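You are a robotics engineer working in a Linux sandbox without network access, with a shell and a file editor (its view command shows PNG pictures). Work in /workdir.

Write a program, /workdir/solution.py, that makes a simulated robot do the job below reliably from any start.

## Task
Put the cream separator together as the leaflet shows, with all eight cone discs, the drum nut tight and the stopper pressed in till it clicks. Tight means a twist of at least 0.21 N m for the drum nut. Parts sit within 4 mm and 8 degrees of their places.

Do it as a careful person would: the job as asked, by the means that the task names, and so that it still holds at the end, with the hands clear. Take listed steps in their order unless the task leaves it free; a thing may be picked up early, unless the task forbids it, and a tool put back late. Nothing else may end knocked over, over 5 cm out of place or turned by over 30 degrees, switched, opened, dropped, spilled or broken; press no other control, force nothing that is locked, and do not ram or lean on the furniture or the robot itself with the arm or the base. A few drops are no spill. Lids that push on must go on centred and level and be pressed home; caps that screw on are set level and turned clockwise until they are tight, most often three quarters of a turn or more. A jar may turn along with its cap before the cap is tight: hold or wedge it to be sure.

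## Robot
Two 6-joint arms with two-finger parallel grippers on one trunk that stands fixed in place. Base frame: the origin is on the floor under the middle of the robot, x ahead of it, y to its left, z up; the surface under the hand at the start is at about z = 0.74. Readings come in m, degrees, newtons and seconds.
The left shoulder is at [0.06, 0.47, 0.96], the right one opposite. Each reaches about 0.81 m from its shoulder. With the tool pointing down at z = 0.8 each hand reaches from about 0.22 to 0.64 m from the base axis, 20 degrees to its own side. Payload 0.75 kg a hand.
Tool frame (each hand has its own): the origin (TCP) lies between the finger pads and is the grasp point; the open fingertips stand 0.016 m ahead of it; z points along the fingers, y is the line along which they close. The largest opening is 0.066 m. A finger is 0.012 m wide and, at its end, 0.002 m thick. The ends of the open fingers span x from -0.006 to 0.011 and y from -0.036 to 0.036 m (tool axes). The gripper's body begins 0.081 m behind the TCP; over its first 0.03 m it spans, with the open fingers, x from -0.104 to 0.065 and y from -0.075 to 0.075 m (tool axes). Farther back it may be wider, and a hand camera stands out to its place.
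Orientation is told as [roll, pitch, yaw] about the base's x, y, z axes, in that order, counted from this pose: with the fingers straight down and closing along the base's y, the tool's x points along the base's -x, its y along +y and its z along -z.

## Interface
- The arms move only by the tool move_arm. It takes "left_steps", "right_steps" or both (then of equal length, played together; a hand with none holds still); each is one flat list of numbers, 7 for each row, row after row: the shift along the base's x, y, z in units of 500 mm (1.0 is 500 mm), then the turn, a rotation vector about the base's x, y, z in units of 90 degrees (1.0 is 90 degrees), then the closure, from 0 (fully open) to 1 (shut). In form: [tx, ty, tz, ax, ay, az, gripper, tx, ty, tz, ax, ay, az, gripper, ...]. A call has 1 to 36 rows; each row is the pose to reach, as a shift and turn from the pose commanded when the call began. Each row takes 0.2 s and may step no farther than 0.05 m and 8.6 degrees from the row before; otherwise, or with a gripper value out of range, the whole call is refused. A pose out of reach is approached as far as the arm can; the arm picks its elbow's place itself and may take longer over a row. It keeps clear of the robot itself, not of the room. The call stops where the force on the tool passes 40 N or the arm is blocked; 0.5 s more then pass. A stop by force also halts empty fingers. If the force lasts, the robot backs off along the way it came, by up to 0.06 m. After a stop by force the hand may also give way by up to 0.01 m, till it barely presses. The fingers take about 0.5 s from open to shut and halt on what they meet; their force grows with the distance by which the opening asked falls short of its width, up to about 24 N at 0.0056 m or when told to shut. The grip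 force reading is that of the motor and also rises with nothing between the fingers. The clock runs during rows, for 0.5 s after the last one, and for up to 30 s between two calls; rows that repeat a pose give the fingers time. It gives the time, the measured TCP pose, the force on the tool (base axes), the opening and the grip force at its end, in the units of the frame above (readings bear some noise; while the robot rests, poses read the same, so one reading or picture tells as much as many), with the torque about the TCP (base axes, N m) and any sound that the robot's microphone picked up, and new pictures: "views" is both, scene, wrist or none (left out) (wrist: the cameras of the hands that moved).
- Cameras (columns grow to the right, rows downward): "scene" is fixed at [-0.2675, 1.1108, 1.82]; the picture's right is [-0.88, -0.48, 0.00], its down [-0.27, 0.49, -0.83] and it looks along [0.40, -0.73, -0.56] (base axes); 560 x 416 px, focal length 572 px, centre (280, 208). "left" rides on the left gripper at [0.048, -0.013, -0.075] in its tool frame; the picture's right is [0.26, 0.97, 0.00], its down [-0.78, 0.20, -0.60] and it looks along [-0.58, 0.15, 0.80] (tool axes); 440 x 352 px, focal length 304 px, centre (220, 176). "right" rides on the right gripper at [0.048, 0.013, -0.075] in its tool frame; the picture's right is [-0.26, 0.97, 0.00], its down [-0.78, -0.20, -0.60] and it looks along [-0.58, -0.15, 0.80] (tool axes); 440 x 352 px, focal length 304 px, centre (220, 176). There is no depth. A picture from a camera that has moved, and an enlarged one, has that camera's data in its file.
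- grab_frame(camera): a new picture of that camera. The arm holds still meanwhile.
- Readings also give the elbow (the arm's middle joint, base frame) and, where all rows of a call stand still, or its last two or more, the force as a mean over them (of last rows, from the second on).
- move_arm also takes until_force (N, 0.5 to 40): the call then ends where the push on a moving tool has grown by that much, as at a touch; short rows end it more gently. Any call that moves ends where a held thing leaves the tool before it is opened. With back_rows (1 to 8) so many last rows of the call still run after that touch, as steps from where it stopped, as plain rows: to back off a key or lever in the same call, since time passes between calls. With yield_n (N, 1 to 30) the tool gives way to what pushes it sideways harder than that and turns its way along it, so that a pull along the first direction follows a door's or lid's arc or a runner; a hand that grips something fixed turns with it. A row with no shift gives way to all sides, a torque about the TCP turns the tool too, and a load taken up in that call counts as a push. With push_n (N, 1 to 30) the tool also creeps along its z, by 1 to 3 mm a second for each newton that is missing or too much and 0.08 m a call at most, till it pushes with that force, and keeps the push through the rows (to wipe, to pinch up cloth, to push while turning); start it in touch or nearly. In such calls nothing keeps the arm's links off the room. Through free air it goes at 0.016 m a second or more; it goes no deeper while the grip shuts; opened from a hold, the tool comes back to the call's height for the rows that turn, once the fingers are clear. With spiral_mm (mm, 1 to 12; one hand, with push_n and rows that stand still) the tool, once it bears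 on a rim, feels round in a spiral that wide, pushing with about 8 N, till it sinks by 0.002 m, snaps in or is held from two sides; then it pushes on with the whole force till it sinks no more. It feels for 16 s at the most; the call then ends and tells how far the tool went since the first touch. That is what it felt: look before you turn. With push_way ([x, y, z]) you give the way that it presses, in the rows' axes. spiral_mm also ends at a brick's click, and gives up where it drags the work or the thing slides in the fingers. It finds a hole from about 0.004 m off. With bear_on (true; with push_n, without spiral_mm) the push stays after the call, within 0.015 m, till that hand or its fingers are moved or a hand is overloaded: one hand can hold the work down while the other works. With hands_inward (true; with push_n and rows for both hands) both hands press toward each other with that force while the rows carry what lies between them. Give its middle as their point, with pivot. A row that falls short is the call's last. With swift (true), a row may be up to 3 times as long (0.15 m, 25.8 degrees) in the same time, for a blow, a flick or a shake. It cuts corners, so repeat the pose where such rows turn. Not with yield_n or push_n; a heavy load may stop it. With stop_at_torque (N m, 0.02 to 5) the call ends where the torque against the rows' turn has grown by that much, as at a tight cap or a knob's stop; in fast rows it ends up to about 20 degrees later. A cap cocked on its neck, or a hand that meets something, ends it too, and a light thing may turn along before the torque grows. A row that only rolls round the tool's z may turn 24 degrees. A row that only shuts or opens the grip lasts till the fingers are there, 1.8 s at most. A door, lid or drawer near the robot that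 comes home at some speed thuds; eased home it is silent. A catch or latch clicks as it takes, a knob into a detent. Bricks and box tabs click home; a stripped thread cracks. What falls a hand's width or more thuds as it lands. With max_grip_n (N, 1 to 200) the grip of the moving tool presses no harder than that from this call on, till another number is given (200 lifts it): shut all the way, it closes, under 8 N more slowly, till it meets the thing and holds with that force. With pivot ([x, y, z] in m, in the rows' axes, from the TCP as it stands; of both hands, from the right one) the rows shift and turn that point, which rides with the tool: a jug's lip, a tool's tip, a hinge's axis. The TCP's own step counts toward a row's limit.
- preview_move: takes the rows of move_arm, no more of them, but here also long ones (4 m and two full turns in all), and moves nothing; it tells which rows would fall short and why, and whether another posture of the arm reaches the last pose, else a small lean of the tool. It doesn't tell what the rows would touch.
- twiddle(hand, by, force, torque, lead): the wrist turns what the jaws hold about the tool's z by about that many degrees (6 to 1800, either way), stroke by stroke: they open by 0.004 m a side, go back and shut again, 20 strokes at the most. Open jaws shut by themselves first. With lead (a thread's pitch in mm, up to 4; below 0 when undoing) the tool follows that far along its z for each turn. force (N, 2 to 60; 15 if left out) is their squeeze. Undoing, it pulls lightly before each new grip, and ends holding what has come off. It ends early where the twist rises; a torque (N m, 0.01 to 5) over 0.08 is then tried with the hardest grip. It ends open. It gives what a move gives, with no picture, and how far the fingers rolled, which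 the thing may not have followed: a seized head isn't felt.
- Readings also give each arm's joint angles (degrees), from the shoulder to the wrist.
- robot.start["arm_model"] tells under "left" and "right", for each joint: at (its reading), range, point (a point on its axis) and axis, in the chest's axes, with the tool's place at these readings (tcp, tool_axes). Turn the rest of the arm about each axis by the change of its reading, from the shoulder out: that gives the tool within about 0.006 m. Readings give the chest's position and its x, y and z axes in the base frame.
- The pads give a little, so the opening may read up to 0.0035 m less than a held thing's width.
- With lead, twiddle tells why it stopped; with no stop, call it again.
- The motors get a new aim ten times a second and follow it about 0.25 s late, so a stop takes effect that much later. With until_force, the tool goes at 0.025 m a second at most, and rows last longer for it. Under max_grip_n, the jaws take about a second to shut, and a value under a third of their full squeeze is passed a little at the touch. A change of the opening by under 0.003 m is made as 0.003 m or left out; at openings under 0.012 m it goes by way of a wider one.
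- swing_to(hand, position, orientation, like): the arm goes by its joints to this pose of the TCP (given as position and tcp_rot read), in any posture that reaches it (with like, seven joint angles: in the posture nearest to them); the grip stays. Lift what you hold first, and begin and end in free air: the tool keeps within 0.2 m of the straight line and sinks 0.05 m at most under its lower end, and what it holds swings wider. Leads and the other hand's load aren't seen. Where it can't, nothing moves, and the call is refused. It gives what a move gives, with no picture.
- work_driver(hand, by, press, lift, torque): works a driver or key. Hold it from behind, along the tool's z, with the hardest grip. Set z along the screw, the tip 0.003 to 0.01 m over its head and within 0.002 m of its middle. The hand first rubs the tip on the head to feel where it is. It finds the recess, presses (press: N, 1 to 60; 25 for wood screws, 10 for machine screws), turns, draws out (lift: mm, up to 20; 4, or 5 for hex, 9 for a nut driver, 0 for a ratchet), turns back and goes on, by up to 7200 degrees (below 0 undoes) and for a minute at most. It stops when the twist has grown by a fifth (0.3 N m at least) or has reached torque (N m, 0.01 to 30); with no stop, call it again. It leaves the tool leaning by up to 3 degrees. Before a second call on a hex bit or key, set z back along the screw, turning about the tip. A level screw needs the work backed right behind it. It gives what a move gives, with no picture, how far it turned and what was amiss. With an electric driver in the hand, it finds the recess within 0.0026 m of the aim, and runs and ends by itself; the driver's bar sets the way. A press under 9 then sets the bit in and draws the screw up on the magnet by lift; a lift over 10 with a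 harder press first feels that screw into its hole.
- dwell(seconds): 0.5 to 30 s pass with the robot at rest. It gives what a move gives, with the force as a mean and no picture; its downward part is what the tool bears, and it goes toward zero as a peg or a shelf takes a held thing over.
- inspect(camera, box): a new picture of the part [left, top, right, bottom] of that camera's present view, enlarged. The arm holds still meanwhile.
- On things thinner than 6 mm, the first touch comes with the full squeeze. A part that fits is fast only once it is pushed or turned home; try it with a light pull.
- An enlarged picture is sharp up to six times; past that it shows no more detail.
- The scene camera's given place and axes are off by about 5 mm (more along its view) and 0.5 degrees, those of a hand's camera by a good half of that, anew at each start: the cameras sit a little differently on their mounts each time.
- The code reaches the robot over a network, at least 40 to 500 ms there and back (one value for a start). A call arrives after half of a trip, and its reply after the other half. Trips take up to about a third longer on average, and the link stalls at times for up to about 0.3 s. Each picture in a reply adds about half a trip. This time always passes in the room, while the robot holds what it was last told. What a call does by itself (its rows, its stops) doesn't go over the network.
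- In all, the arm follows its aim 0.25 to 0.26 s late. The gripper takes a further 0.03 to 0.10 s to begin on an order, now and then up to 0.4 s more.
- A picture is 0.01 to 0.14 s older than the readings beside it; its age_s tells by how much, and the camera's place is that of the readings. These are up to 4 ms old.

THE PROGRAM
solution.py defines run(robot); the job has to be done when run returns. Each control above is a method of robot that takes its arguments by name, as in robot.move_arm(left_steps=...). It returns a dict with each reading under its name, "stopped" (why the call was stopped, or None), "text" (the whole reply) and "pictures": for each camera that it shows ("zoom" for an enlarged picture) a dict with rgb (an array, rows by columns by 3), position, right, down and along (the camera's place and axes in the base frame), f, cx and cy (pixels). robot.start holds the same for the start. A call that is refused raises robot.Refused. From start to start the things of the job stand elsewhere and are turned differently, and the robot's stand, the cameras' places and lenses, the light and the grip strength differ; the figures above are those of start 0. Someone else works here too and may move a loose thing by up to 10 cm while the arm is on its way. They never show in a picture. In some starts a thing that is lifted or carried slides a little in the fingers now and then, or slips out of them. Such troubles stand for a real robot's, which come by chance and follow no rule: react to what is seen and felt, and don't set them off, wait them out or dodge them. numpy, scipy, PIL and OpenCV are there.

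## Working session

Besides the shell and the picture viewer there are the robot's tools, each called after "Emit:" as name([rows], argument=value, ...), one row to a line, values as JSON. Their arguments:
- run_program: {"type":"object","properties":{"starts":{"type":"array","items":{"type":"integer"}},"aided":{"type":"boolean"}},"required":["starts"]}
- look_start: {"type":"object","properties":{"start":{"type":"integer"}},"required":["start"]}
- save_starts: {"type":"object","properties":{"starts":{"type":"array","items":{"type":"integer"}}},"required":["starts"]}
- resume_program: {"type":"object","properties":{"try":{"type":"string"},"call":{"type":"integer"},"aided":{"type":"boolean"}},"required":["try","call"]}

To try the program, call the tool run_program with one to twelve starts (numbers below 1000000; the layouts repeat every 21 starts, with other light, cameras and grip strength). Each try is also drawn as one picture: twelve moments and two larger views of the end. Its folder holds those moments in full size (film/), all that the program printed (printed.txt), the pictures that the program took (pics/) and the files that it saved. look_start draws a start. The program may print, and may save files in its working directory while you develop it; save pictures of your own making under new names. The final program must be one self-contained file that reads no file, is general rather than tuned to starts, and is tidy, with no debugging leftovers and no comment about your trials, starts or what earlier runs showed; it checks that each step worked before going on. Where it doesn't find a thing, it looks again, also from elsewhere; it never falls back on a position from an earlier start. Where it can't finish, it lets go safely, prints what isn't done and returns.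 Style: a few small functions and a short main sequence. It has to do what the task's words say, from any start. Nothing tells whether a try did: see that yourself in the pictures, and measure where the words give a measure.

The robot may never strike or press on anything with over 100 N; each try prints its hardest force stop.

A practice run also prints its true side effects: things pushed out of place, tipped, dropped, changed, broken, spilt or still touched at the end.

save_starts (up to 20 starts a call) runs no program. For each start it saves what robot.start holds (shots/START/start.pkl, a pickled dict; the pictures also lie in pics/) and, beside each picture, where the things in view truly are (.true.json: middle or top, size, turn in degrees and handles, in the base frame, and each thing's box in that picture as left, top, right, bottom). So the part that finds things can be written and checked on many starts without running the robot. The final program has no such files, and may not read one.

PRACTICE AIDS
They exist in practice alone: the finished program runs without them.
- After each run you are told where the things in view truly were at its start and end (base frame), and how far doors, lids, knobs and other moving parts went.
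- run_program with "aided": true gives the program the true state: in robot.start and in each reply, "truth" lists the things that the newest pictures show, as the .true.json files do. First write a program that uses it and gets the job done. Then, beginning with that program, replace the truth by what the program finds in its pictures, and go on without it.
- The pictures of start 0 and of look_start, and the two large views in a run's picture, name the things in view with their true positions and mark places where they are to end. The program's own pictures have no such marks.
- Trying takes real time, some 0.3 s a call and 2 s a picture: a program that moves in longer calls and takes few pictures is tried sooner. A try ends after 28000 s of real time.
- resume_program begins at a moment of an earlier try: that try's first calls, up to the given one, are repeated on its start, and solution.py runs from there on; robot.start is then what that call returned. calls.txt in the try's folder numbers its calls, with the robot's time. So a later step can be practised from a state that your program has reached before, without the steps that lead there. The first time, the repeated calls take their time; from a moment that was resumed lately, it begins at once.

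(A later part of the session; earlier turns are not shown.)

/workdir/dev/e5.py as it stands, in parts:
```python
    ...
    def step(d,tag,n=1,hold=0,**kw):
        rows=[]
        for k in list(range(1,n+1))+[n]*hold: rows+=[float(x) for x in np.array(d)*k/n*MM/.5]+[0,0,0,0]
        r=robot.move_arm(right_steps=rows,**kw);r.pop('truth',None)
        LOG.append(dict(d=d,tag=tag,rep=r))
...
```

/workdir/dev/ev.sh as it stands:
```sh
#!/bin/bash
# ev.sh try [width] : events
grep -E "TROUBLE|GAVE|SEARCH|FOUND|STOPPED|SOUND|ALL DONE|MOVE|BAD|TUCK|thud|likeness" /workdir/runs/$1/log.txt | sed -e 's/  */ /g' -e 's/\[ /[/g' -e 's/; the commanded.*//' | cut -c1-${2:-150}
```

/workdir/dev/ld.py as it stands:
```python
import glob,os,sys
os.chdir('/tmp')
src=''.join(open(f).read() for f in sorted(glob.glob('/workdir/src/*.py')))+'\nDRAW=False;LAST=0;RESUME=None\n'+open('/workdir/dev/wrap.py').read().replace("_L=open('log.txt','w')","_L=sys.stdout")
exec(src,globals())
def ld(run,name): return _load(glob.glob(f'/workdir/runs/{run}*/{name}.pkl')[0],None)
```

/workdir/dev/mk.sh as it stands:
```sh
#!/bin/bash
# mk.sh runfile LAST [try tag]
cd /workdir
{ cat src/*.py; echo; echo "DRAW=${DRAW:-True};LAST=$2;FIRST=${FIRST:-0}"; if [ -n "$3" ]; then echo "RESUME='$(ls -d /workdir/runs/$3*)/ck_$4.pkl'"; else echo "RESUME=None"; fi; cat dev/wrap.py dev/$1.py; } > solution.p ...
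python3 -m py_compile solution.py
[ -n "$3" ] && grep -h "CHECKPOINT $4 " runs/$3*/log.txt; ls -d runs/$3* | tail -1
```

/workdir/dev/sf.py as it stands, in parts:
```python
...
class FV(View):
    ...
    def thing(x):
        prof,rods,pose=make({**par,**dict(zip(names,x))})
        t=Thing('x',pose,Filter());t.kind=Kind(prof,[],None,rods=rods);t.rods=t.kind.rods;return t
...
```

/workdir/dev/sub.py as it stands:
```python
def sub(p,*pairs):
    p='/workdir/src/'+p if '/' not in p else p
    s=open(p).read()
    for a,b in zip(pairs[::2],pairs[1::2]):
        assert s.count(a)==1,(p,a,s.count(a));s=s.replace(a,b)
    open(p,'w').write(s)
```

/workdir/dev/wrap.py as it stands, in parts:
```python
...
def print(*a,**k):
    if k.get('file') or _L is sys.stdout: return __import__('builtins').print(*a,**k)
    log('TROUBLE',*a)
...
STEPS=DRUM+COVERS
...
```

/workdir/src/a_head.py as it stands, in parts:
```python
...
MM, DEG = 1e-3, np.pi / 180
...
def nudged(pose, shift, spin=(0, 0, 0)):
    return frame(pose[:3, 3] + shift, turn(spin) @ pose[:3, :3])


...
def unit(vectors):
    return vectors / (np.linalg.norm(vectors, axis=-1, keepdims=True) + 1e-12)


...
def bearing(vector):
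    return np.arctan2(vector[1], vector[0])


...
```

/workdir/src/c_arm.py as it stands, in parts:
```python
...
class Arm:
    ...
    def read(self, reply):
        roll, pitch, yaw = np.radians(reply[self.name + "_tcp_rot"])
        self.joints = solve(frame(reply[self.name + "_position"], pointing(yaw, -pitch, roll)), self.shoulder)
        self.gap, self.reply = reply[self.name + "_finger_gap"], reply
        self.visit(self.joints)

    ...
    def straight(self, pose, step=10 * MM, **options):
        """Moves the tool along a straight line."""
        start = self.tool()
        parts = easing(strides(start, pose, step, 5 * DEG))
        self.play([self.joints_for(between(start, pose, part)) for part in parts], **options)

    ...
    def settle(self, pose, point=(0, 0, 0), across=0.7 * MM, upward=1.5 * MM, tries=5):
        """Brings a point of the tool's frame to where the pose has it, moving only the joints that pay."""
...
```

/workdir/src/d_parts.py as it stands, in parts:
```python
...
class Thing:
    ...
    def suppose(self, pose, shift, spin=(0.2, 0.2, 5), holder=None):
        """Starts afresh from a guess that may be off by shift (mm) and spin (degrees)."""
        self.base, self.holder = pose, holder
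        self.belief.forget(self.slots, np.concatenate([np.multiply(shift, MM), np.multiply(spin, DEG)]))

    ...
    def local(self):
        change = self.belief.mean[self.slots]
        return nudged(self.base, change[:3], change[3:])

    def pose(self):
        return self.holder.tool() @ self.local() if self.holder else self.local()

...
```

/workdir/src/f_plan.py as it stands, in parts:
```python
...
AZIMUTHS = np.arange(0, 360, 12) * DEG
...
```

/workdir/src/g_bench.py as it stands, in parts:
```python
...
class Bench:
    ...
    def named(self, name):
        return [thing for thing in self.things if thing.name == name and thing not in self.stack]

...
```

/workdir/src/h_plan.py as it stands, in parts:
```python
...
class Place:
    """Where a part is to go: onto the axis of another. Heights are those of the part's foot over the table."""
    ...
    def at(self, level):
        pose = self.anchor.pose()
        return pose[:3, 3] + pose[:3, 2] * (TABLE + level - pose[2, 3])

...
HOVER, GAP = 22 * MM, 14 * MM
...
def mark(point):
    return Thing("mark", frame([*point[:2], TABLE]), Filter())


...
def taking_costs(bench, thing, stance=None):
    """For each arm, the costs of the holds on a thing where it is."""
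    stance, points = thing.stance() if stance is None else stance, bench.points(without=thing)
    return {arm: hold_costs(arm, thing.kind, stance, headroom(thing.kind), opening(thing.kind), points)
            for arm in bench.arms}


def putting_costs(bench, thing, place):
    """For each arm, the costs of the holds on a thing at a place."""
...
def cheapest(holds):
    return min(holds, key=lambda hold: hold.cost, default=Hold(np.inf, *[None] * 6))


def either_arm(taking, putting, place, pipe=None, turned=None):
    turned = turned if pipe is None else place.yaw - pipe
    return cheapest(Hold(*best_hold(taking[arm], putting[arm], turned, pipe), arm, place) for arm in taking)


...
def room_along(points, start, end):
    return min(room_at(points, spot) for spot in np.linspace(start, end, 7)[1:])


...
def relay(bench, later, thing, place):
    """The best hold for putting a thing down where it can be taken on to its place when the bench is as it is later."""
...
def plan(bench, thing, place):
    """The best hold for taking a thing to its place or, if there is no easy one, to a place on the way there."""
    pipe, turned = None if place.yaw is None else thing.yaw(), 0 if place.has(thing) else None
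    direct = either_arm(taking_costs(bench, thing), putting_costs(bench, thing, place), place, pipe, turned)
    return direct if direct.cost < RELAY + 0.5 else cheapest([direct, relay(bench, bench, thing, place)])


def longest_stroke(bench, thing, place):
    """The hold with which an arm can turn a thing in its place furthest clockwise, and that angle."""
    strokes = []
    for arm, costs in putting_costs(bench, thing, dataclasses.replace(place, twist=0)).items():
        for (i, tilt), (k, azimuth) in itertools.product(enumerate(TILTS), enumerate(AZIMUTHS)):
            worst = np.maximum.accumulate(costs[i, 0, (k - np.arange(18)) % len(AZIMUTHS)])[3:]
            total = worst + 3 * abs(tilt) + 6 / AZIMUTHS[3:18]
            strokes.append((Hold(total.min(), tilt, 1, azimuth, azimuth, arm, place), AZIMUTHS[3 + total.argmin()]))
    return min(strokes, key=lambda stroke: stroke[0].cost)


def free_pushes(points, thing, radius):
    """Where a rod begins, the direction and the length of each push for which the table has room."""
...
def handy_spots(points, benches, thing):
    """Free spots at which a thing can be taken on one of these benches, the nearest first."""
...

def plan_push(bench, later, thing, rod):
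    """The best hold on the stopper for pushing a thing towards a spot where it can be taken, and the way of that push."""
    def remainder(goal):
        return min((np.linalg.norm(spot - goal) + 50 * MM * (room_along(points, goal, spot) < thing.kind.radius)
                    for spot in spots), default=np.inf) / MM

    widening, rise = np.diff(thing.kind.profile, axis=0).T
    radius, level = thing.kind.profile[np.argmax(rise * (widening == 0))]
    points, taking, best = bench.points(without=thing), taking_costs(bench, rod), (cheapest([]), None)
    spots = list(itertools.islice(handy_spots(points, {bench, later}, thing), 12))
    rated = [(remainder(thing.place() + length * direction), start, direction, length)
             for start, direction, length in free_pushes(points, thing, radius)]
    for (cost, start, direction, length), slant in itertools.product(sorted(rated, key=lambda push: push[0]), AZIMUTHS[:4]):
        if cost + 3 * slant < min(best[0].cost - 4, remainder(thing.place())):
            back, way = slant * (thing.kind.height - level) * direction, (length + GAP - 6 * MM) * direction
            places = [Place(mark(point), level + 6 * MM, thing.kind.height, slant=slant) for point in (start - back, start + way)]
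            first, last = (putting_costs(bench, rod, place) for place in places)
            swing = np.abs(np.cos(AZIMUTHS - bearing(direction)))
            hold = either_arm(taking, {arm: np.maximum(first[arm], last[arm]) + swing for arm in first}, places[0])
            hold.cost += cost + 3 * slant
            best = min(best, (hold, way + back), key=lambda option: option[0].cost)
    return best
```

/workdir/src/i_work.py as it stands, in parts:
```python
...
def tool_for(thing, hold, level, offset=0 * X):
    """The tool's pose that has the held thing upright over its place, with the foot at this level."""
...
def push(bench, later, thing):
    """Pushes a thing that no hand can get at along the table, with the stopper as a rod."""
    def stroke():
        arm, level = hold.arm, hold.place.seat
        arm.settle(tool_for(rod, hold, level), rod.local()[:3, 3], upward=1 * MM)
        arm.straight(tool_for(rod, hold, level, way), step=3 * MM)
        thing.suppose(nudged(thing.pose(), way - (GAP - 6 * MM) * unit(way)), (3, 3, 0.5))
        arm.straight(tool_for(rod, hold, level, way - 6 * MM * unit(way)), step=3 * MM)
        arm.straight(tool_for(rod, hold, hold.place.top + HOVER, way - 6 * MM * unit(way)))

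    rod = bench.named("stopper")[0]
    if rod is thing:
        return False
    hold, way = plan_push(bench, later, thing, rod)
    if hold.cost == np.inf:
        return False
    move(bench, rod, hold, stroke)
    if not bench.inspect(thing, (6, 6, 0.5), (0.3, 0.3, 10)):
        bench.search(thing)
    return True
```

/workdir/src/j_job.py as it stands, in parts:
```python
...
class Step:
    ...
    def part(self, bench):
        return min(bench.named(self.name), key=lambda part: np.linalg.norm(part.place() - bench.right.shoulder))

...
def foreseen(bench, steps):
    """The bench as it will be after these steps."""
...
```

```bash
cd /workdir; cp -r src /tmp/src_bak8; cat > /tmp/e1.py <<'E'
exec(open('dev/sub.py').read())
s=open('src/h_plan.py').read()
i=s.index('def plan_push')
s=s[:i]+'''def strokes(bench, rod, taking, start, end, level, top):
    """Pairs of holds on a rod for both ends of a stroke; on the way it may turn and lean a little more or less."""
    def costs(point, slant):
        place = Place(mark(point), level, top, slant=slant)
        return place, putting_costs(bench, rod, place)

    direction = unit(end - start)
    firsts = [costs(start - slant * (top - level + 6 * MM) * direction, slant) for slant in AZIMUTHS[:4]]
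    lasts, swing = [costs(end, slant) for slant in AZIMUTHS[:4]], np.abs(np.cos(AZIMUTHS - bearing(direction)))
    for (here, first), (there, last), turned in itertools.product(firsts, lasts, range(-2, 3)):
        if abs(here.slant - there.slant) < 15 * DEG:
            both = {arm: np.maximum(first[arm], np.roll(last[arm], -turned, axis=2)) + swing for arm in first}
            hold = either_arm(taking, both, here)
            hold.cost += 3 * here.slant + 2 * abs(here.slant - there.slant) + 0.3 * abs(turned)
            yield hold, dataclasses.replace(hold, place=there, putting=hold.putting + turned * AZIMUTHS[1])


def plan_push(bench, later, thing, rod):
    """The holds on a rod at both ends of the best push of a thing towards a spot where it can be taken."""
    def remainder(goal):
        return min((np.linalg.norm(spot - goal) + 50 * MM * (room_along(points, goal, spot) < thing.kind.radius)
                    for spot in spots), default=np.inf) / MM

    widening, rise = np.diff(thing.kind.profile, axis=0).T
    radius, level = thing.kind.profile[np.argmax(rise * (widening == 0))]
    points, taking, best = bench.points(without=thing), taking_costs(bench, rod), (cheapest([]), None)
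    spots = list(itertools.islice(handy_spots(points, {bench, later}, thing), 12))
    rated = [(remainder(thing.place() + length * direction), start, start + (length + GAP - 6 * MM) * direction)
             for start, direction, length in free_pushes(points, thing, radius)]
    for cost, start, end in sorted(rated, key=lambda push: push[0]):
        if cost < min(best[0].cost - 6, remainder(thing.place())):
            for first, last in strokes(bench, rod, taking, start, end, level + 6 * MM, thing.kind.height):
                first.cost += cost
                best = min(best, (first, last), key=lambda pair: pair[0].cost)
    return best
'''
s=s.replace("def longest_stroke(bench, thing, place):\n    \"\"\"The hold with which an arm can turn a thing in its place furthest clockwise, and that angle.\"\"\"\n    strokes = []","def longest_stroke(bench, thing, place):\n    \"\"\"The hold with which an arm can turn a thing in its place furthest clockwise, and that angle.\"\"\"\n    options = []").replace("strokes.append((Hold","options.append((Hold").replace("return min(strokes, key=lambda stroke: stroke[0].cost)","return min(options, key=lambda option: option[0].cost)")
open('src/h_plan.py','w').write(s)
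sub('i_work.py','''        arm, level = hold.arm, hold.place.seat
        arm.settle(tool_for(rod, hold, level), rod.local()[:3, 3], upward=1 * MM)
        arm.straight(tool_for(rod, hold, level, way), step=3 * MM)
        thing.suppose(nudged(thing.pose(), way - (GAP - 6 * MM) * unit(way)), (3, 3, 0.5))
        arm.straight(tool_for(rod, hold, level, way - 6 * MM * unit(way)), step=3 * MM)
        arm.straight(tool_for(rod, hold, hold.place.top + HOVER, way - 6 * MM * unit(way)))
''','''        arm, level, way = hold.arm, hold.place.seat, end.place.at(0) - hold.place.at(0)
        arm.settle(tool_for(rod, hold, level), rod.local()[:3, 3], upward=1 * MM)
        arm.straight(tool_for(rod, end, level), step=3 * MM)
        thing.suppose(nudged(thing.pose(), way - (GAP - 6 * MM) * unit(way)), (3, 3, 0.5))
        arm.straight(tool_for(rod, end, level, -6 * MM * unit(way)), step=3 * MM)
        arm.straight(tool_for(rod, end, end.place.top + HOVER, -6 * MM * unit(way)))
''','''    hold, way = plan_push(''','''    hold, end = plan_push(''')
E
python3 /tmp/e1.py
cat > /tmp/t3.py <<'E'
exec(open('/workdir/dev/ld.py').read())
log=lambda *a:0
np.set_printoptions(precision=3)
b=ld(sys.argv[1],'ck_0')[0]
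i=13;step=STEPS[i];thing=step.part(b);rod=b.named('stopper')[0]
for n in range(3):
    t0=time.time();later=foreseen(b,STEPS[:i])
    print(thing.place(),'plan later',plan(later,thing,step.place(later)).cost,'relay',relay(b,later,thing,step.place(later)).cost)
    h,e=plan_push(b,later,thing,rod)
    if e is None: print('none',time.time()-t0);break
    way=e.place.at(0)-h.place.at(0)
    print(f'cost {h.cost:.1f} {h.arm.name} tilt {h.tilt/DEG:.0f} az {h.putting/DEG:.0f} {e.putting/DEG:.0f} slant {h.place.slant/DEG:.0f} {e.place.slant/DEG:.0f} dir {bearing(way)/DEG:.0f} len {np.linalg.norm(way)/MM:.0f}',f'{time.time()-t0:.0f}s',flush=True)
    thing.suppose(nudged(thing.pose(),way-8*MM*unit(way)),(0,0,0))
E
(python3 /tmp/t3.py 049_start45 > /tmp/o1.txt 2>&1 &  python3 /tmp/t3.py 046_start24 > /tmp/o2.txt 2>&1; wait); cat /tmp/o1.txt /tmp/o2.txt
```

```text
[ 0.64  -0.045  0.74 ] plan later inf relay inf
cost 17.3 right tilt 20 az 36 12 slant 12 24 dir 108 len 65 29s
[0.623 0.01  0.74 ] plan later 10.252469736603004 relay inf
cost 7.5 right tilt 45 az 24 12 slant 12 12 dir 180 len 50 25s
[0.58 0.01 0.74] plan later 5.649631547957225 relay inf
cost 7.6 right tilt 30 az 24 36 slant 0 12 dir 48 len 63 21s
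[ 0.64  -0.045  0.74 ] plan later inf relay inf
cost 15.4 right tilt 20 az 36 12 slant 12 24 dir 108 len 65 27s
[0.622 0.009 0.74 ] plan later 9.237023892272898 relay inf
cost 7.0 right tilt 30 az 12 12 slant 24 24 dir 180 len 53 25s
[0.578 0.009 0.74 ] plan later 5.312159227550054 relay inf
cost 7.5 right tilt 30 az 0 12 slant 12 12 dir 48 len 35 20s
```

```bash
cd /workdir; sed -i 's/h,way=plan_push(b,later,t,b.named(.stopper.)\[0\])/h,e=plan_push(b,later,t,b.named("stopper")[0]);way=e and e.place.at(0)-h.place.at(0)/' dev/dry.py; DRAW=True dev/mk.sh r1 20
```

```text
runs/049_start45
```

Emit:
run_program(starts=[66,63,64,67], aided=true)

```text
start 66: the program ran to its end; ended at 2938 s after 1459 calls; force stops 0; side effects: none; picture: runs/050_start66/film.png
truly, at the start (base frame, m): drum base middle [0.323, -0.112, 0.787], turned -78.0 degrees; sealing ring middle [0.333, -0.234, 0.754], turned -93.0 degrees; disc carrier middle [0.525, 0.259, 0.769], turned -107.0 degrees; cone disc middle [0.292, 0.261, 0.771], turned -85.0 degrees; cone disc middle [0.299, 0.175, 0.771], turned -85.0 degrees; cone disc middle [0.306, 0.09, 0.771], turned -85.0 degrees; cone disc middle [0.314, 0.004, 0.771], turned -85.0 degrees; cone disc middle [0.377, 0.268, 0.771], turned -85.0 degrees; cone disc middle [0.385, 0.183, 0.771], turned -85.0 degrees; cone disc middle [0.392, 0.097, 0.771], turned -85.0 degrees; cone disc middle [0.399, 0.011, 0.771], turned -85.0 degrees; necked top disc middle [0.637, 0.168, 0.759], turned -81.0 degrees; drum hood middle [0.523, 0.151, 0.777], turned 21.0 degrees; skim milk spout middle [0.322, -0.395, 0.779], turned -91.0 degrees; cream spout middle [0.497, -0.309, 0.756], turned 55.0 degrees; float chamber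 middle [0.47, -0.586, 0.76], turned 156.0 degrees
truly, at the end (base frame, m): skim milk spout middle [0.503, -0.12, 0.893], turned 124.0 degrees; cream spout middle [0.508, -0.171, 0.942], turned -125.0 degrees; float chamber middle [0.523, -0.149, 0.972], turned 145.0 degrees; milk float middle [0.523, -0.15, 0.973], turned 50.0 degrees; milk tank middle [0.523, -0.15, 1.031], turned -158.0 degrees; tank stopper middle [0.523, -0.15, 1.05], turned -95.0 degrees

start 63: the program ran to its end; ended at 2183 s after 1076 calls; force stops 0; side effects: none; picture: runs/050_start63/film.png
truly, at the start (base frame, m): drum base middle [0.257, -0.197, 0.787], turned -101.0 degrees; sealing ring middle [0.329, -0.301, 0.754], turned -83.0 degrees; disc carrier middle [0.436, -0.054, 0.769], turned -20.0 degrees; cone disc middle [0.239, 0.172, 0.771], turned -88.0 degrees; cone disc middle [0.243, 0.086, 0.771], turned -88.0 degrees; cone disc middle [0.246, 0.0, 0.771], turned -88.0 degrees; cone disc middle [0.25, -0.086, 0.771], turned -88.0 degrees; cone disc middle [0.325, 0.175, 0.771], turned -88.0 degrees; cone disc middle [0.329, 0.089, 0.771], turned -88.0 degrees; cone disc middle [0.332, 0.003, 0.771], turned -88.0 degrees; cone disc middle [0.336, -0.083, 0.771], turned -88.0 degrees; necked top disc middle [0.615, -0.008, 0.759], turned -7.0 degrees; drum hood middle [0.486, 0.125, 0.777], turned -179.0 degrees; skim milk spout middle [0.352, -0.483, 0.779], turned 139.0 degrees; cream spout middle [0.707, -0.306, 0.756], turned 31.0 degrees; float chamber middle [0.38, -0.819, 0.76], turned -28.0 degrees
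truly, at the end (base frame, m): drum hood middle [0.474, -0.25, 0.899], turned 161.0 degrees; skim milk spout middle [0.453, -0.22, 0.893], turned 125.0 degrees; cream spout middle [0.459, -0.271, 0.942], turned -124.0 degrees; float chamber middle [0.473, -0.249, 0.972], turned 70.0 degrees; milk float middle [0.475, -0.25, 0.973], turned 71.0 degrees; milk tank middle [0.473, -0.25, 1.031], turned 76.0 degrees; drum nut middle [0.473, -0.25, 0.943], turned -162.0 degrees; tank stopper middle [0.473, -0.25, 1.05], turned -138.0 degrees; seal rest middle [0.329, -0.301, 0.746], turned 7.0 degrees

start 64: the program ran to its end; ended at 2995 s after 1372 calls; force stops 0; side effects: none; picture: runs/050_start64/film.png
truly, at the start (base frame, m): drum base middle [0.342, -0.226, 0.787], turned 59.0 degrees; sealing ring middle [0.33, -0.401, 0.754], turned -92.0 degrees; disc carrier middle [0.686, -0.342, 0.769], turned -62.0 degrees; cone disc middle [0.323, 0.176, 0.771], turned -97.0 degrees; cone disc middle [0.313, 0.091, 0.771], turned -97.0 degrees; cone disc middle [0.302, 0.006, 0.771], turned -97.0 degrees; cone disc middle [0.292, -0.08, 0.771], turned -97.0 degrees; cone disc middle [0.408, 0.166, 0.771], turned -97.0 degrees; cone disc middle [0.398, 0.081, 0.771], turned -97.0 degrees; cone disc middle [0.388, -0.004, 0.771], turned -97.0 degrees; cone disc middle [0.378, -0.09, 0.771], turned -97.0 degrees; necked top disc middle [0.504, 0.044, 0.759], turned 164.0 degrees; drum hood middle [0.52, 0.186, 0.777], turned -91.0 degrees; skim milk spout middle [0.352, -0.569, 0.779], turned -91.0 degrees; cream spout middle [0.486, -0.491, 0.756], turned -83.0 degrees; float chamber middle [0.342, -0.769, 0.76], turned -100.0 degrees
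truly, at the end (base frame, m): skim milk spout middle [0.503, -0.27, 0.893], turned 125.0 degrees; cream spout middle [0.509, -0.322, 0.942], turned -125.0 degrees; float chamber middle [0.525, -0.3, 0.972], turned -65.0 degrees; milk tank middle [0.525, -0.3, 1.031], turned -116.0 degrees; tank stopper middle [0.525, -0.3, 1.05], turned -101.0 degrees; seal rest middle [0.331, -0.401, 0.746], turned -2.0 degrees

start 67: the program ran to its end; ended at 2417 s after 1208 calls; force stops 0; side effects: none; picture: runs/050_start67/film.png
truly, at the start (base frame, m): drum base middle [0.311, -0.202, 0.787], turned 31.0 degrees; sealing ring middle [0.33, -0.334, 0.754], turned -89.0 degrees; disc carrier middle [0.597, -0.036, 0.769], turned 110.0 degrees; cone disc middle [0.262, 0.218, 0.771], turned -94.0 degrees; cone disc middle [0.256, 0.132, 0.771], turned -94.0 degrees; cone disc middle [0.25, 0.046, 0.771], turned -94.0 degrees; cone disc middle [0.244, -0.039, 0.771], turned -94.0 degrees; cone disc middle [0.348, 0.212, 0.771], turned -94.0 degrees; cone disc middle [0.342, 0.126, 0.771], turned -94.0 degrees; cone disc middle [0.336, 0.04, 0.771], turned -94.0 degrees; cone disc middle [0.33, -0.046, 0.771], turned -94.0 degrees; necked top disc middle [0.637, -0.193, 0.759], turned 158.0 degrees; drum hood middle [0.581, 0.193, 0.777], turned 161.0 degrees; skim milk spout middle [0.284, -0.502, 0.779], turned -80.0 degrees; cream spout middle [0.481, -0.45, 0.756], turned -62.0 degrees; float chamber middle [0.404, -0.785, 0.76], turned 153.0 degrees
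truly, at the end (base frame, m): drum hood middle [0.474, -0.25, 0.899], turned 113.0 degrees; skim milk spout middle [0.452, -0.22, 0.893], turned 127.0 degrees; cream spout middle [0.459, -0.272, 0.942], turned -124.0 degrees; float chamber middle [0.473, -0.25, 0.972], turned -159.0 degrees; milk float middle [0.474, -0.248, 0.973], turned -6.0 degrees; milk tank middle [0.474, -0.25, 1.031], turned -152.0 degrees; drum nut middle [0.473, -0.25, 0.943], turned 105.0 degrees; tank stopper middle [0.474, -0.25, 1.05], turned -67.0 degrees; seal rest middle [0.33, -0.334, 0.746], turned 1.0 degrees
```

```bash
cd /workdir; for s in 66 63 64 67; do echo "== $s"; dev/ev.sh 050_start$s 130 | grep -vE "MOVED True|MOVE cone" ; done
```

```text
== 66
[46] MOVE stopper [0.66, -0.298, 0.744] right cost 15.8 tilt 20 side 1 az 36 36 to mark [0.65, -0.075]
[69] MOVE laydown
[81] MOVED laydown [0.359, -0.7, 0.75] [-6. -56.8]
[86] MOVE stopper [0.368, -0.648, 0.747] right cost 10.7 tilt 45 side 1 az 264 12 to mark [0.662, -0.013]
[111] MOVE laydown
[123] MOVED laydown [0.377, -0.759, 0.75] [-17.7 -54.4]
[128] MOVE drum base [0.322, -0.109, 0.74] right cost 0.7 tilt 10 side 1 az 0 84 to housing [0.522, -0.146]
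[168] MOVE sealing ring [0.333, -0.232, 0.752] right cost 2.6 tilt 20 side 1 az 348 120 to drum base [0.523, -0.147]
[227] MOVE disc carrier [0.522, 0.264, 0.74] left cost 4.4 tilt -10 side 1 az 0 84 to mark [0.28, -0.11]
[269] MOVE disc carrier [0.279, -0.112, 0.741] right cost 1.4 tilt 10 side 1 az 180 36 to drum base [0.523, -0.147]
[796] MOVE necked disc [0.634, 0.174, 0.739] left cost 4.6 tilt 20 side 1 az 312 288 to mark [0.34, -0.11]
[832] MOVE necked disc [0.34, -0.112, 0.74] right cost 0.8 tilt 10 side 1 az 84 36 to drum base [0.523, -0.146]
[868] MOVE drum hood [0.52, 0.155, 0.739] left cost 3.8 tilt 20 side 1 az 336 288 to mark [0.34, -0.11]
[905] MOVE drum hood [0.34, -0.113, 0.74] right cost 1.0 tilt 20 side 1 az 0 36 to drum base [0.523, -0.146]
[950] MOVE drum nut [0.595, -0.013, 0.74] left cost 7.7 tilt 45 side 1 az 312 312 to mark [0.38, -0.15]
[987] MOVE drum nut [0.382, -0.156, 0.74] right cost 1.0 tilt 20 side 1 az 0 72 to drum base [0.523, -0.146]
[1143] STOPPED stopped in row 22 (right hand): the torque grew by the amount asked
[1150] STOPPED stopped in row 5 (right hand): the torque grew by the amount asked
[1156] MOVE skim milk spout [0.323, -0.356, 0.739] right cost 0.5 tilt -10 side -1 az 60 276 to housing [0.522, -0.145]
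[1210] MOVE cream spout [0.482, -0.326, 0.74] right cost 0.6 tilt 0 side 1 az 276 96 to skim milk spout [0.523, -0.145]
[1245] MOVE float chamber [0.472, -0.583, 0.74] right cost 0.4 tilt 10 side -1 az 12 0 to cream spout [0.524, -0.144]
[1279] MOVE float [0.529, 0.021, 0.74] left cost 4.9 tilt 30 side 1 az 288 324 to mark [0.34, -0.11]
[1310] MOVE float [0.341, -0.114, 0.741] right cost 1.1 tilt 20 side 1 az 0 60 to float chamber [0.524, -0.144]
[1352] MOVE bowl [0.741, -0.608, 0.74] right cost 0.4 tilt 20 side -1 az 300 0 to float chamber [0.523, -0.144]
[1384] MOVE stopper [0.397, -0.706, 0.745] right cost 3.3 tilt -48 side 1 az 72 240 to bowl [0.523, -0.145]
[1432] MOVE peck 263.8
[1448] SOUND snap
[1455] ALL DONE
== 63
[46] MOVE drum base [0.257, -0.197, 0.74] right cost 0.3 tilt 0 side 1 az 72 84 to housing [0.474, -0.251]
[79] MOVE sealing ring [0.33, -0.301, 0.752] right cost 2.7 tilt 20 side 1 az 348 132 to drum base [0.474, -0.251]
[135] MOVE disc carrier [0.437, -0.055, 0.74] right cost 1.1 tilt 0 side 1 az 96 24 to drum base [0.474, -0.251]
[598] MOVE necked disc [0.615, -0.009, 0.739] right cost 4.1 tilt 45 side 1 az 36 108 to drum base [0.473, -0.25]
[634] MOVE drum hood [0.486, 0.124, 0.739] left cost 3.0 tilt 10 side 1 az 324 324 to mark [0.42, -0.01]
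[669] MOVE drum hood [0.421, -0.011, 0.739] right cost 0.6 tilt 10 side 1 az 36 24 to drum base [0.473, -0.25]
[706] MOVE drum nut [0.592, -0.152, 0.74] right cost 2.8 tilt 30 side 1 az 324 72 to drum base [0.473, -0.25]
[814] STOPPED stopped in row 21 (right hand): the torque grew by the amount asked
[821] STOPPED stopped in row 3 (right hand): the torque grew by the amount asked
[827] MOVE skim milk spout [0.38, -0.508, 0.74] right cost 0.4 tilt 0 side -1 az 0 348 to housing [0.473, -0.25]
[866] MOVE cream spout [0.686, -0.32, 0.739] right cost 1.2 tilt 10 side 1 az 72 276 to skim milk spout [0.474, -0.25]
[904] MOVE float chamber [0.38, -0.821, 0.74] right cost 0.3 tilt 0 side 1 az 312 48 to cream spout [0.475, -0.25]
[948] MOVE float [0.524, -0.024, 0.74] right cost 1.6 tilt 20 side 1 az 24 348 to float chamber [0.475, -0.248]
[980] MOVE bowl [0.645, -0.622, 0.74] right cost 0.3 tilt 0 side -1 az 300 336 to float chamber [0.475, -0.248]
[1009] MOVE stopper [0.556, -0.421, 0.744] right cost 3.0 tilt -48 side 1 az 276 264 to bowl [0.474, -0.249]
[1047] MOVE peck 265.1
[1065] SOUND snap
[1072] ALL DONE
== 64
[46] MOVE drum base [0.344, -0.231, 0.74] right cost 0.3 tilt 0 side 1 az 60 72 to housing [0.526, -0.308]
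[86] MOVE sealing ring [0.332, -0.407, 0.751] right cost 2.9 tilt 20 side 1 az 324 348 to drum base [0.525, -0.307]
[127] MOVE disc carrier [0.688, -0.351, 0.74] right cost 2.6 tilt 30 side 1 az 60 312 to drum base [0.524, -0.307]
[559] MOVE necked disc [0.51, 0.039, 0.738] right cost 2.2 tilt 30 side 1 az 60 324 to drum base [0.526, -0.306]
[595] MOVE drum hood [0.527, 0.181, 0.739] left cost 4.2 tilt 10 side 1 az 336 312 to mark [0.5, 0.03]
[621] MOVE drum hood [0.502, 0.029, 0.739] right cost 1.5 tilt 30 side 1 az 48 0 to drum base [0.525, -0.306]
[687] MOVE drum nut [0.555, -0.076, 0.74] right cost 0.8 tilt 20 side 1 az 48 48 to drum base [0.525, -0.306]
[804] STOPPED stopped in row 18 (right hand): the torque grew by the amount asked
[812] STOPPED stopped in row 8 (right hand): the torque grew by the amount asked
[818] MOVE skim milk spout [0.351, -0.538, 0.74] right cost 0.4 tilt 0 side -1 az 72 288 to housing [0.525, -0.307]
[858] MOVE cream spout [0.483, -0.471, 0.739] right cost 0.5 tilt 0 side -1 az 324 288 to skim milk spout [0.526, -0.306]
[899] MOVE float chamber [0.339, -0.775, 0.74] right cost 0.3 tilt 0 side 1 az 276 48 to cream spout [0.527, -0.307]
[902] look r free BAD sup 0.03/1348 ch [0. 0. 0. 0. 0. 0.] float chamber rel [-186. -468.9 -0. ] lean [0. -0.1] | 
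[902] TROUBLE the float chamber is not where it was
[907] look r free BAD sup 0.05/1702 ch [0. 0. 0. 0. 0. 0.] float chamber rel [-186. -468.9 -0. ] lean [0. 0.] | 
[909] look r free BAD sup 0.07/1748 ch [0. 0. 0. 0. 0. 0.] float chamber rel [-186. -468.9 -0. ] lean [0. 0.] | 
[911] look r free BAD sup 0.04/1731 ch [0. 0. 0. 0. 0. 0.] float chamber rel [-186. -468.9 -0. ] lean [0. 0.] | 
[911] SEARCH float chamber [0.339, -0.775, 0.74]
[919] likeness [0.38, -0.837, 0.74] 0 0.54 False
[919] likeness [0.379, -0.837, 0.74] 1 0.45 True
[919] likeness [0.375, -0.826, 0.752] 4 0.34 True
[919] likeness [0.378, -0.829, 0.752] 0 0.36 False
[919] likeness [0.38, -0.837, 0.739] 1 0.45 True
[921] FOUND float chamber [0.38, -0.838, 0.739]
[921] MOVED False float chamber rel [-144.4 -531.5 -1.2] lean [0.5 0.1] yaw 0 aside 552.2 over -212.4
[921] MOVE float chamber [0.38, -0.838, 0.739] right cost 0.3 tilt 0 side -1 az 324 0 to cream spout [0.527, -0.307]
[955] MOVE float [0.533, -0.155, 0.739] right cost 2.8 tilt -10 side 1 az 96 288 to float chamber [0.527, -0.307]
[987] MOVE float [0.53, -0.304, 0.964] right cost 2.2 tilt 10 side 1 az 48 48 to float chamber [0.527, -0.306]
[1013] MOVE bowl [0.645, -0.8, 0.74] right cost 0.3 tilt 0 side -1 az 252 324 to float chamber [0.527, -0.307]
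[1041] MOVE stopper [0.622, -0.494, 0.743] right cost 3.0 tilt -48 side 1 az 252 252 to bowl [0.528, -0.307]
[1089] MOVE peck 263.9
[1106] SOUND snap
[1113] MOVE stopper [0.529, -0.306, 0.994] right cost 3.4 tilt -48 side 1 az 252 252 to bowl [0.528, -0.307]
[1185] TROUBLE the stopper does not click
[1190] SEARCH stopper [0.529, -0.306, 0.994]
[1239] likeness [0.235, 0.084, 0.746] 86 0.28 False
[1258] likeness [0.632, 0.4, 0.746] 86 0.33 False
[1260] look l free BAD sup 0.20/271 ch [0. 0. 0. 0. 0. 0.] stopper rel [103.3 706. 6.1] lean [-57.1 -1.1] | 
[1262] FOUND stopper [0.635, 0.396, 0.744]
[1262] MOVED False stopper rel [110.7 702.4 3.5] lean [-57.1 -1.8] yaw -179 aside 710.2 over -249.6
[1262] MOVE stopper [0.635, 0.396, 0.744] left cost 19.6 tilt -55 side 1 az 348 348 to mark [0.635, 0.396]
[1265] look l free BAD sup 0.08/382 ch [0. 0. 0. 0. 0. 0.] stopper rel [110.7 702.4 3.5] lean [-57.1 -1.8] | 
[1265] TROUBLE the stopper is not where it was
[1270] look l free BAD sup 0.27/305 ch [0. 0. 0. 0. 0. 0.] stopper rel [110.7 702.4 0. ] lean [0. 0.] | 
[1272] look l free BAD sup 0.13/311 ch [0. 0. 0. 0. 0. 0.] stopper rel [110.7 702.4 0. ] lean [0. 0.] | 
[1274] look l free BAD sup 0.17/258 ch [0. 0. 0. 0. 0. 0.] stopper rel [110.7 702.4 0. ] lean [0. 0.] | 
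[1274] SEARCH stopper [0.635, 0.396, 0.74]
[1324] likeness [0.235, 0.07, 0.746] 86 0.3 False
[1361] likeness [0.632, 0.397, 0.746] 86 0.27 False
[1361] likeness [0.379, 0.403, 0.746] 86 0.29 False
[1361] likeness [0.396, 0.403, 0.746] 86 0.31 False
[1363] look l free BAD sup 0.13/294 ch [0. 0. 0. 0. 0. 0.] stopper rel [-147.4 708.2 5.9] lean [-57.2 0.8] | 
[1365] look l free BAD sup 0.24/270 ch [0. 0. 0. 0. 0. 0.] stopper rel [-147.4 708.2 5.9] lean [-57.2 0.8] | 
[1367] look l free BAD sup 0.28/216 ch [0. 0. 0. 0. 0. 0.] stopper rel [-147.4 708.2 5.9] lean [-57.2 0.8] | 
[1367] GAVE UP the stopper was not found
== 67
[46] MOVE drum base [0.308, -0.2, 0.74] right cost 0.4 tilt 0 side 1 az 348 84 to housing [0.47, -0.249]
[86] MOVE sealing ring [0.327, -0.334, 0.751] right cost 3.4 tilt 20 side 1 az 336 84 to drum base [0.469, -0.249]
[134] MOVE disc carrier [0.594, -0.034, 0.74] right cost 2.8 tilt 30 side 1 az 36 348 to drum base [0.469, -0.249]
[178] MOVE disc carrier [0.471, -0.248, 0.862] right cost 1.5 tilt 0 side 1 az 0 0 to drum base [0.469, -0.249]
[636] MOVE necked disc [0.634, -0.191, 0.74] right cost 3.4 tilt -20 side 1 az 252 108 to drum base [0.469, -0.249]
[639] look r free BAD sup 0.03/751 ch [-0. -0. 0. -0. -0. -0.] necked disc rel [164.7 57.7 -0.4] lean [0. -0.2] | 
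[639] TROUBLE the necked disc is not where it was
[644] look r free BAD sup 0.00/521 ch [0. 0. 0. 0. 0. 0.] necked disc rel [164.7 57.7 -0.4] lean [0. 0.] | hous:0.38/372/2
[646] look r free BAD sup 0.07/555 ch [0. 0. 0. 0. 0. 0.] necked disc rel [164.7 57.7 -0.4] lean [0. 0.] | 
[648] look r free BAD sup 0.13/468 ch [0. 0. 0. 0. 0. 0.] necked disc rel [164.7 57.7 -0.4] lean [0. 0.] | hous:0.45/606/1 nut:0.1
[648] SEARCH necked disc [0.634, -0.191, 0.74]
[656] likeness [0.69, -0.254, 0.74] 0 0.72 False
[656] likeness [0.688, -0.254, 0.74] 0 0.63 True
[656] likeness [0.668, -0.254, 0.74] 0 0.4 False
[656] likeness [0.688, -0.254, 0.739] 1 0.63 True
[656] likeness [0.689, -0.254, 0.741] 0 0.63 True
[656] likeness [0.687, -0.255, 0.742] 0 0.63 True
[656] likeness [0.677, -0.262, 0.748] 19 0.29 True
[656] likeness [0.682, -0.26, 0.752] 0 0.55 False
[656] likeness [0.688, -0.254, 0.741] 0 0.63 True
[656] likeness [0.674, -0.245, 0.752] 0 0.38 False
[656] likeness [0.684, -0.251, 0.744] 2 0.56 True
[656] likeness [0.676, -0.255, 0.755] 3 0.4 True
[656] likeness [0.681, -0.259, 0.758] 6 0.37 True
[656] likeness [0.679, -0.265, 0.763] 3 0.33 True
[658] FOUND necked disc [0.688, -0.254, 0.74]
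[658] MOVED False necked disc rel [219.1 -5.5 0.3] lean [0.1 0.1] yaw -0 aside 219.0 over -153.6
[658] MOVE necked disc [0.688, -0.254, 0.74] right cost 2.1 tilt 30 side 1 az 36 48 to drum base [0.469, -0.249]
[703] MOVE drum hood [0.577, 0.194, 0.739] left cost 3.4 tilt 10 side 1 az 336 312 to mark [0.44, 0.05]
[748] MOVE drum hood [0.442, 0.048, 0.74] right cost 1.0 tilt 20 side 1 az 48 36 to drum base [0.469, -0.249]
[804] MOVE drum nut [0.577, -0.315, 0.74] right cost 1.7 tilt -10 side 1 az 336 36 to drum base [0.469, -0.249]
[918] STOPPED stopped in row 18 (right hand): the torque grew by the amount asked
[925] STOPPED stopped in row 7 (right hand): the torque grew by the amount asked
[931] MOVE skim milk spout [0.275, -0.466, 0.74] right cost 0.5 tilt 0 side 1 az 252 96 to housing [0.469, -0.249]
[968] MOVE cream spout [0.466, -0.426, 0.74] right cost 0.5 tilt 0 side -1 az 336 276 to skim milk spout [0.469, -0.248]
[1014] MOVE float chamber [0.401, -0.785, 0.74] right cost 0.3 tilt 0 side -1 az 312 0 to cream spout [0.47, -0.247]
[1043] MOVE float [0.454, -0.058, 0.739] right cost 1.2 tilt 0 side 1 az 60 24 to float chamber [0.47, -0.248]
[1084] MOVE bowl [0.608, -0.699, 0.741] right cost 0.3 tilt 0 side -1 az 300 348 to float chamber [0.47, -0.248]
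[1127] MOVE stopper [0.614, -0.443, 0.744] right cost 3.0 tilt -48 side 1 az 252 264 to bowl [0.47, -0.248]
[1167] MOVE peck 275.9
[1180] MOVE peck 263.3
[1197] SOUND snap
[1204] ALL DONE
```

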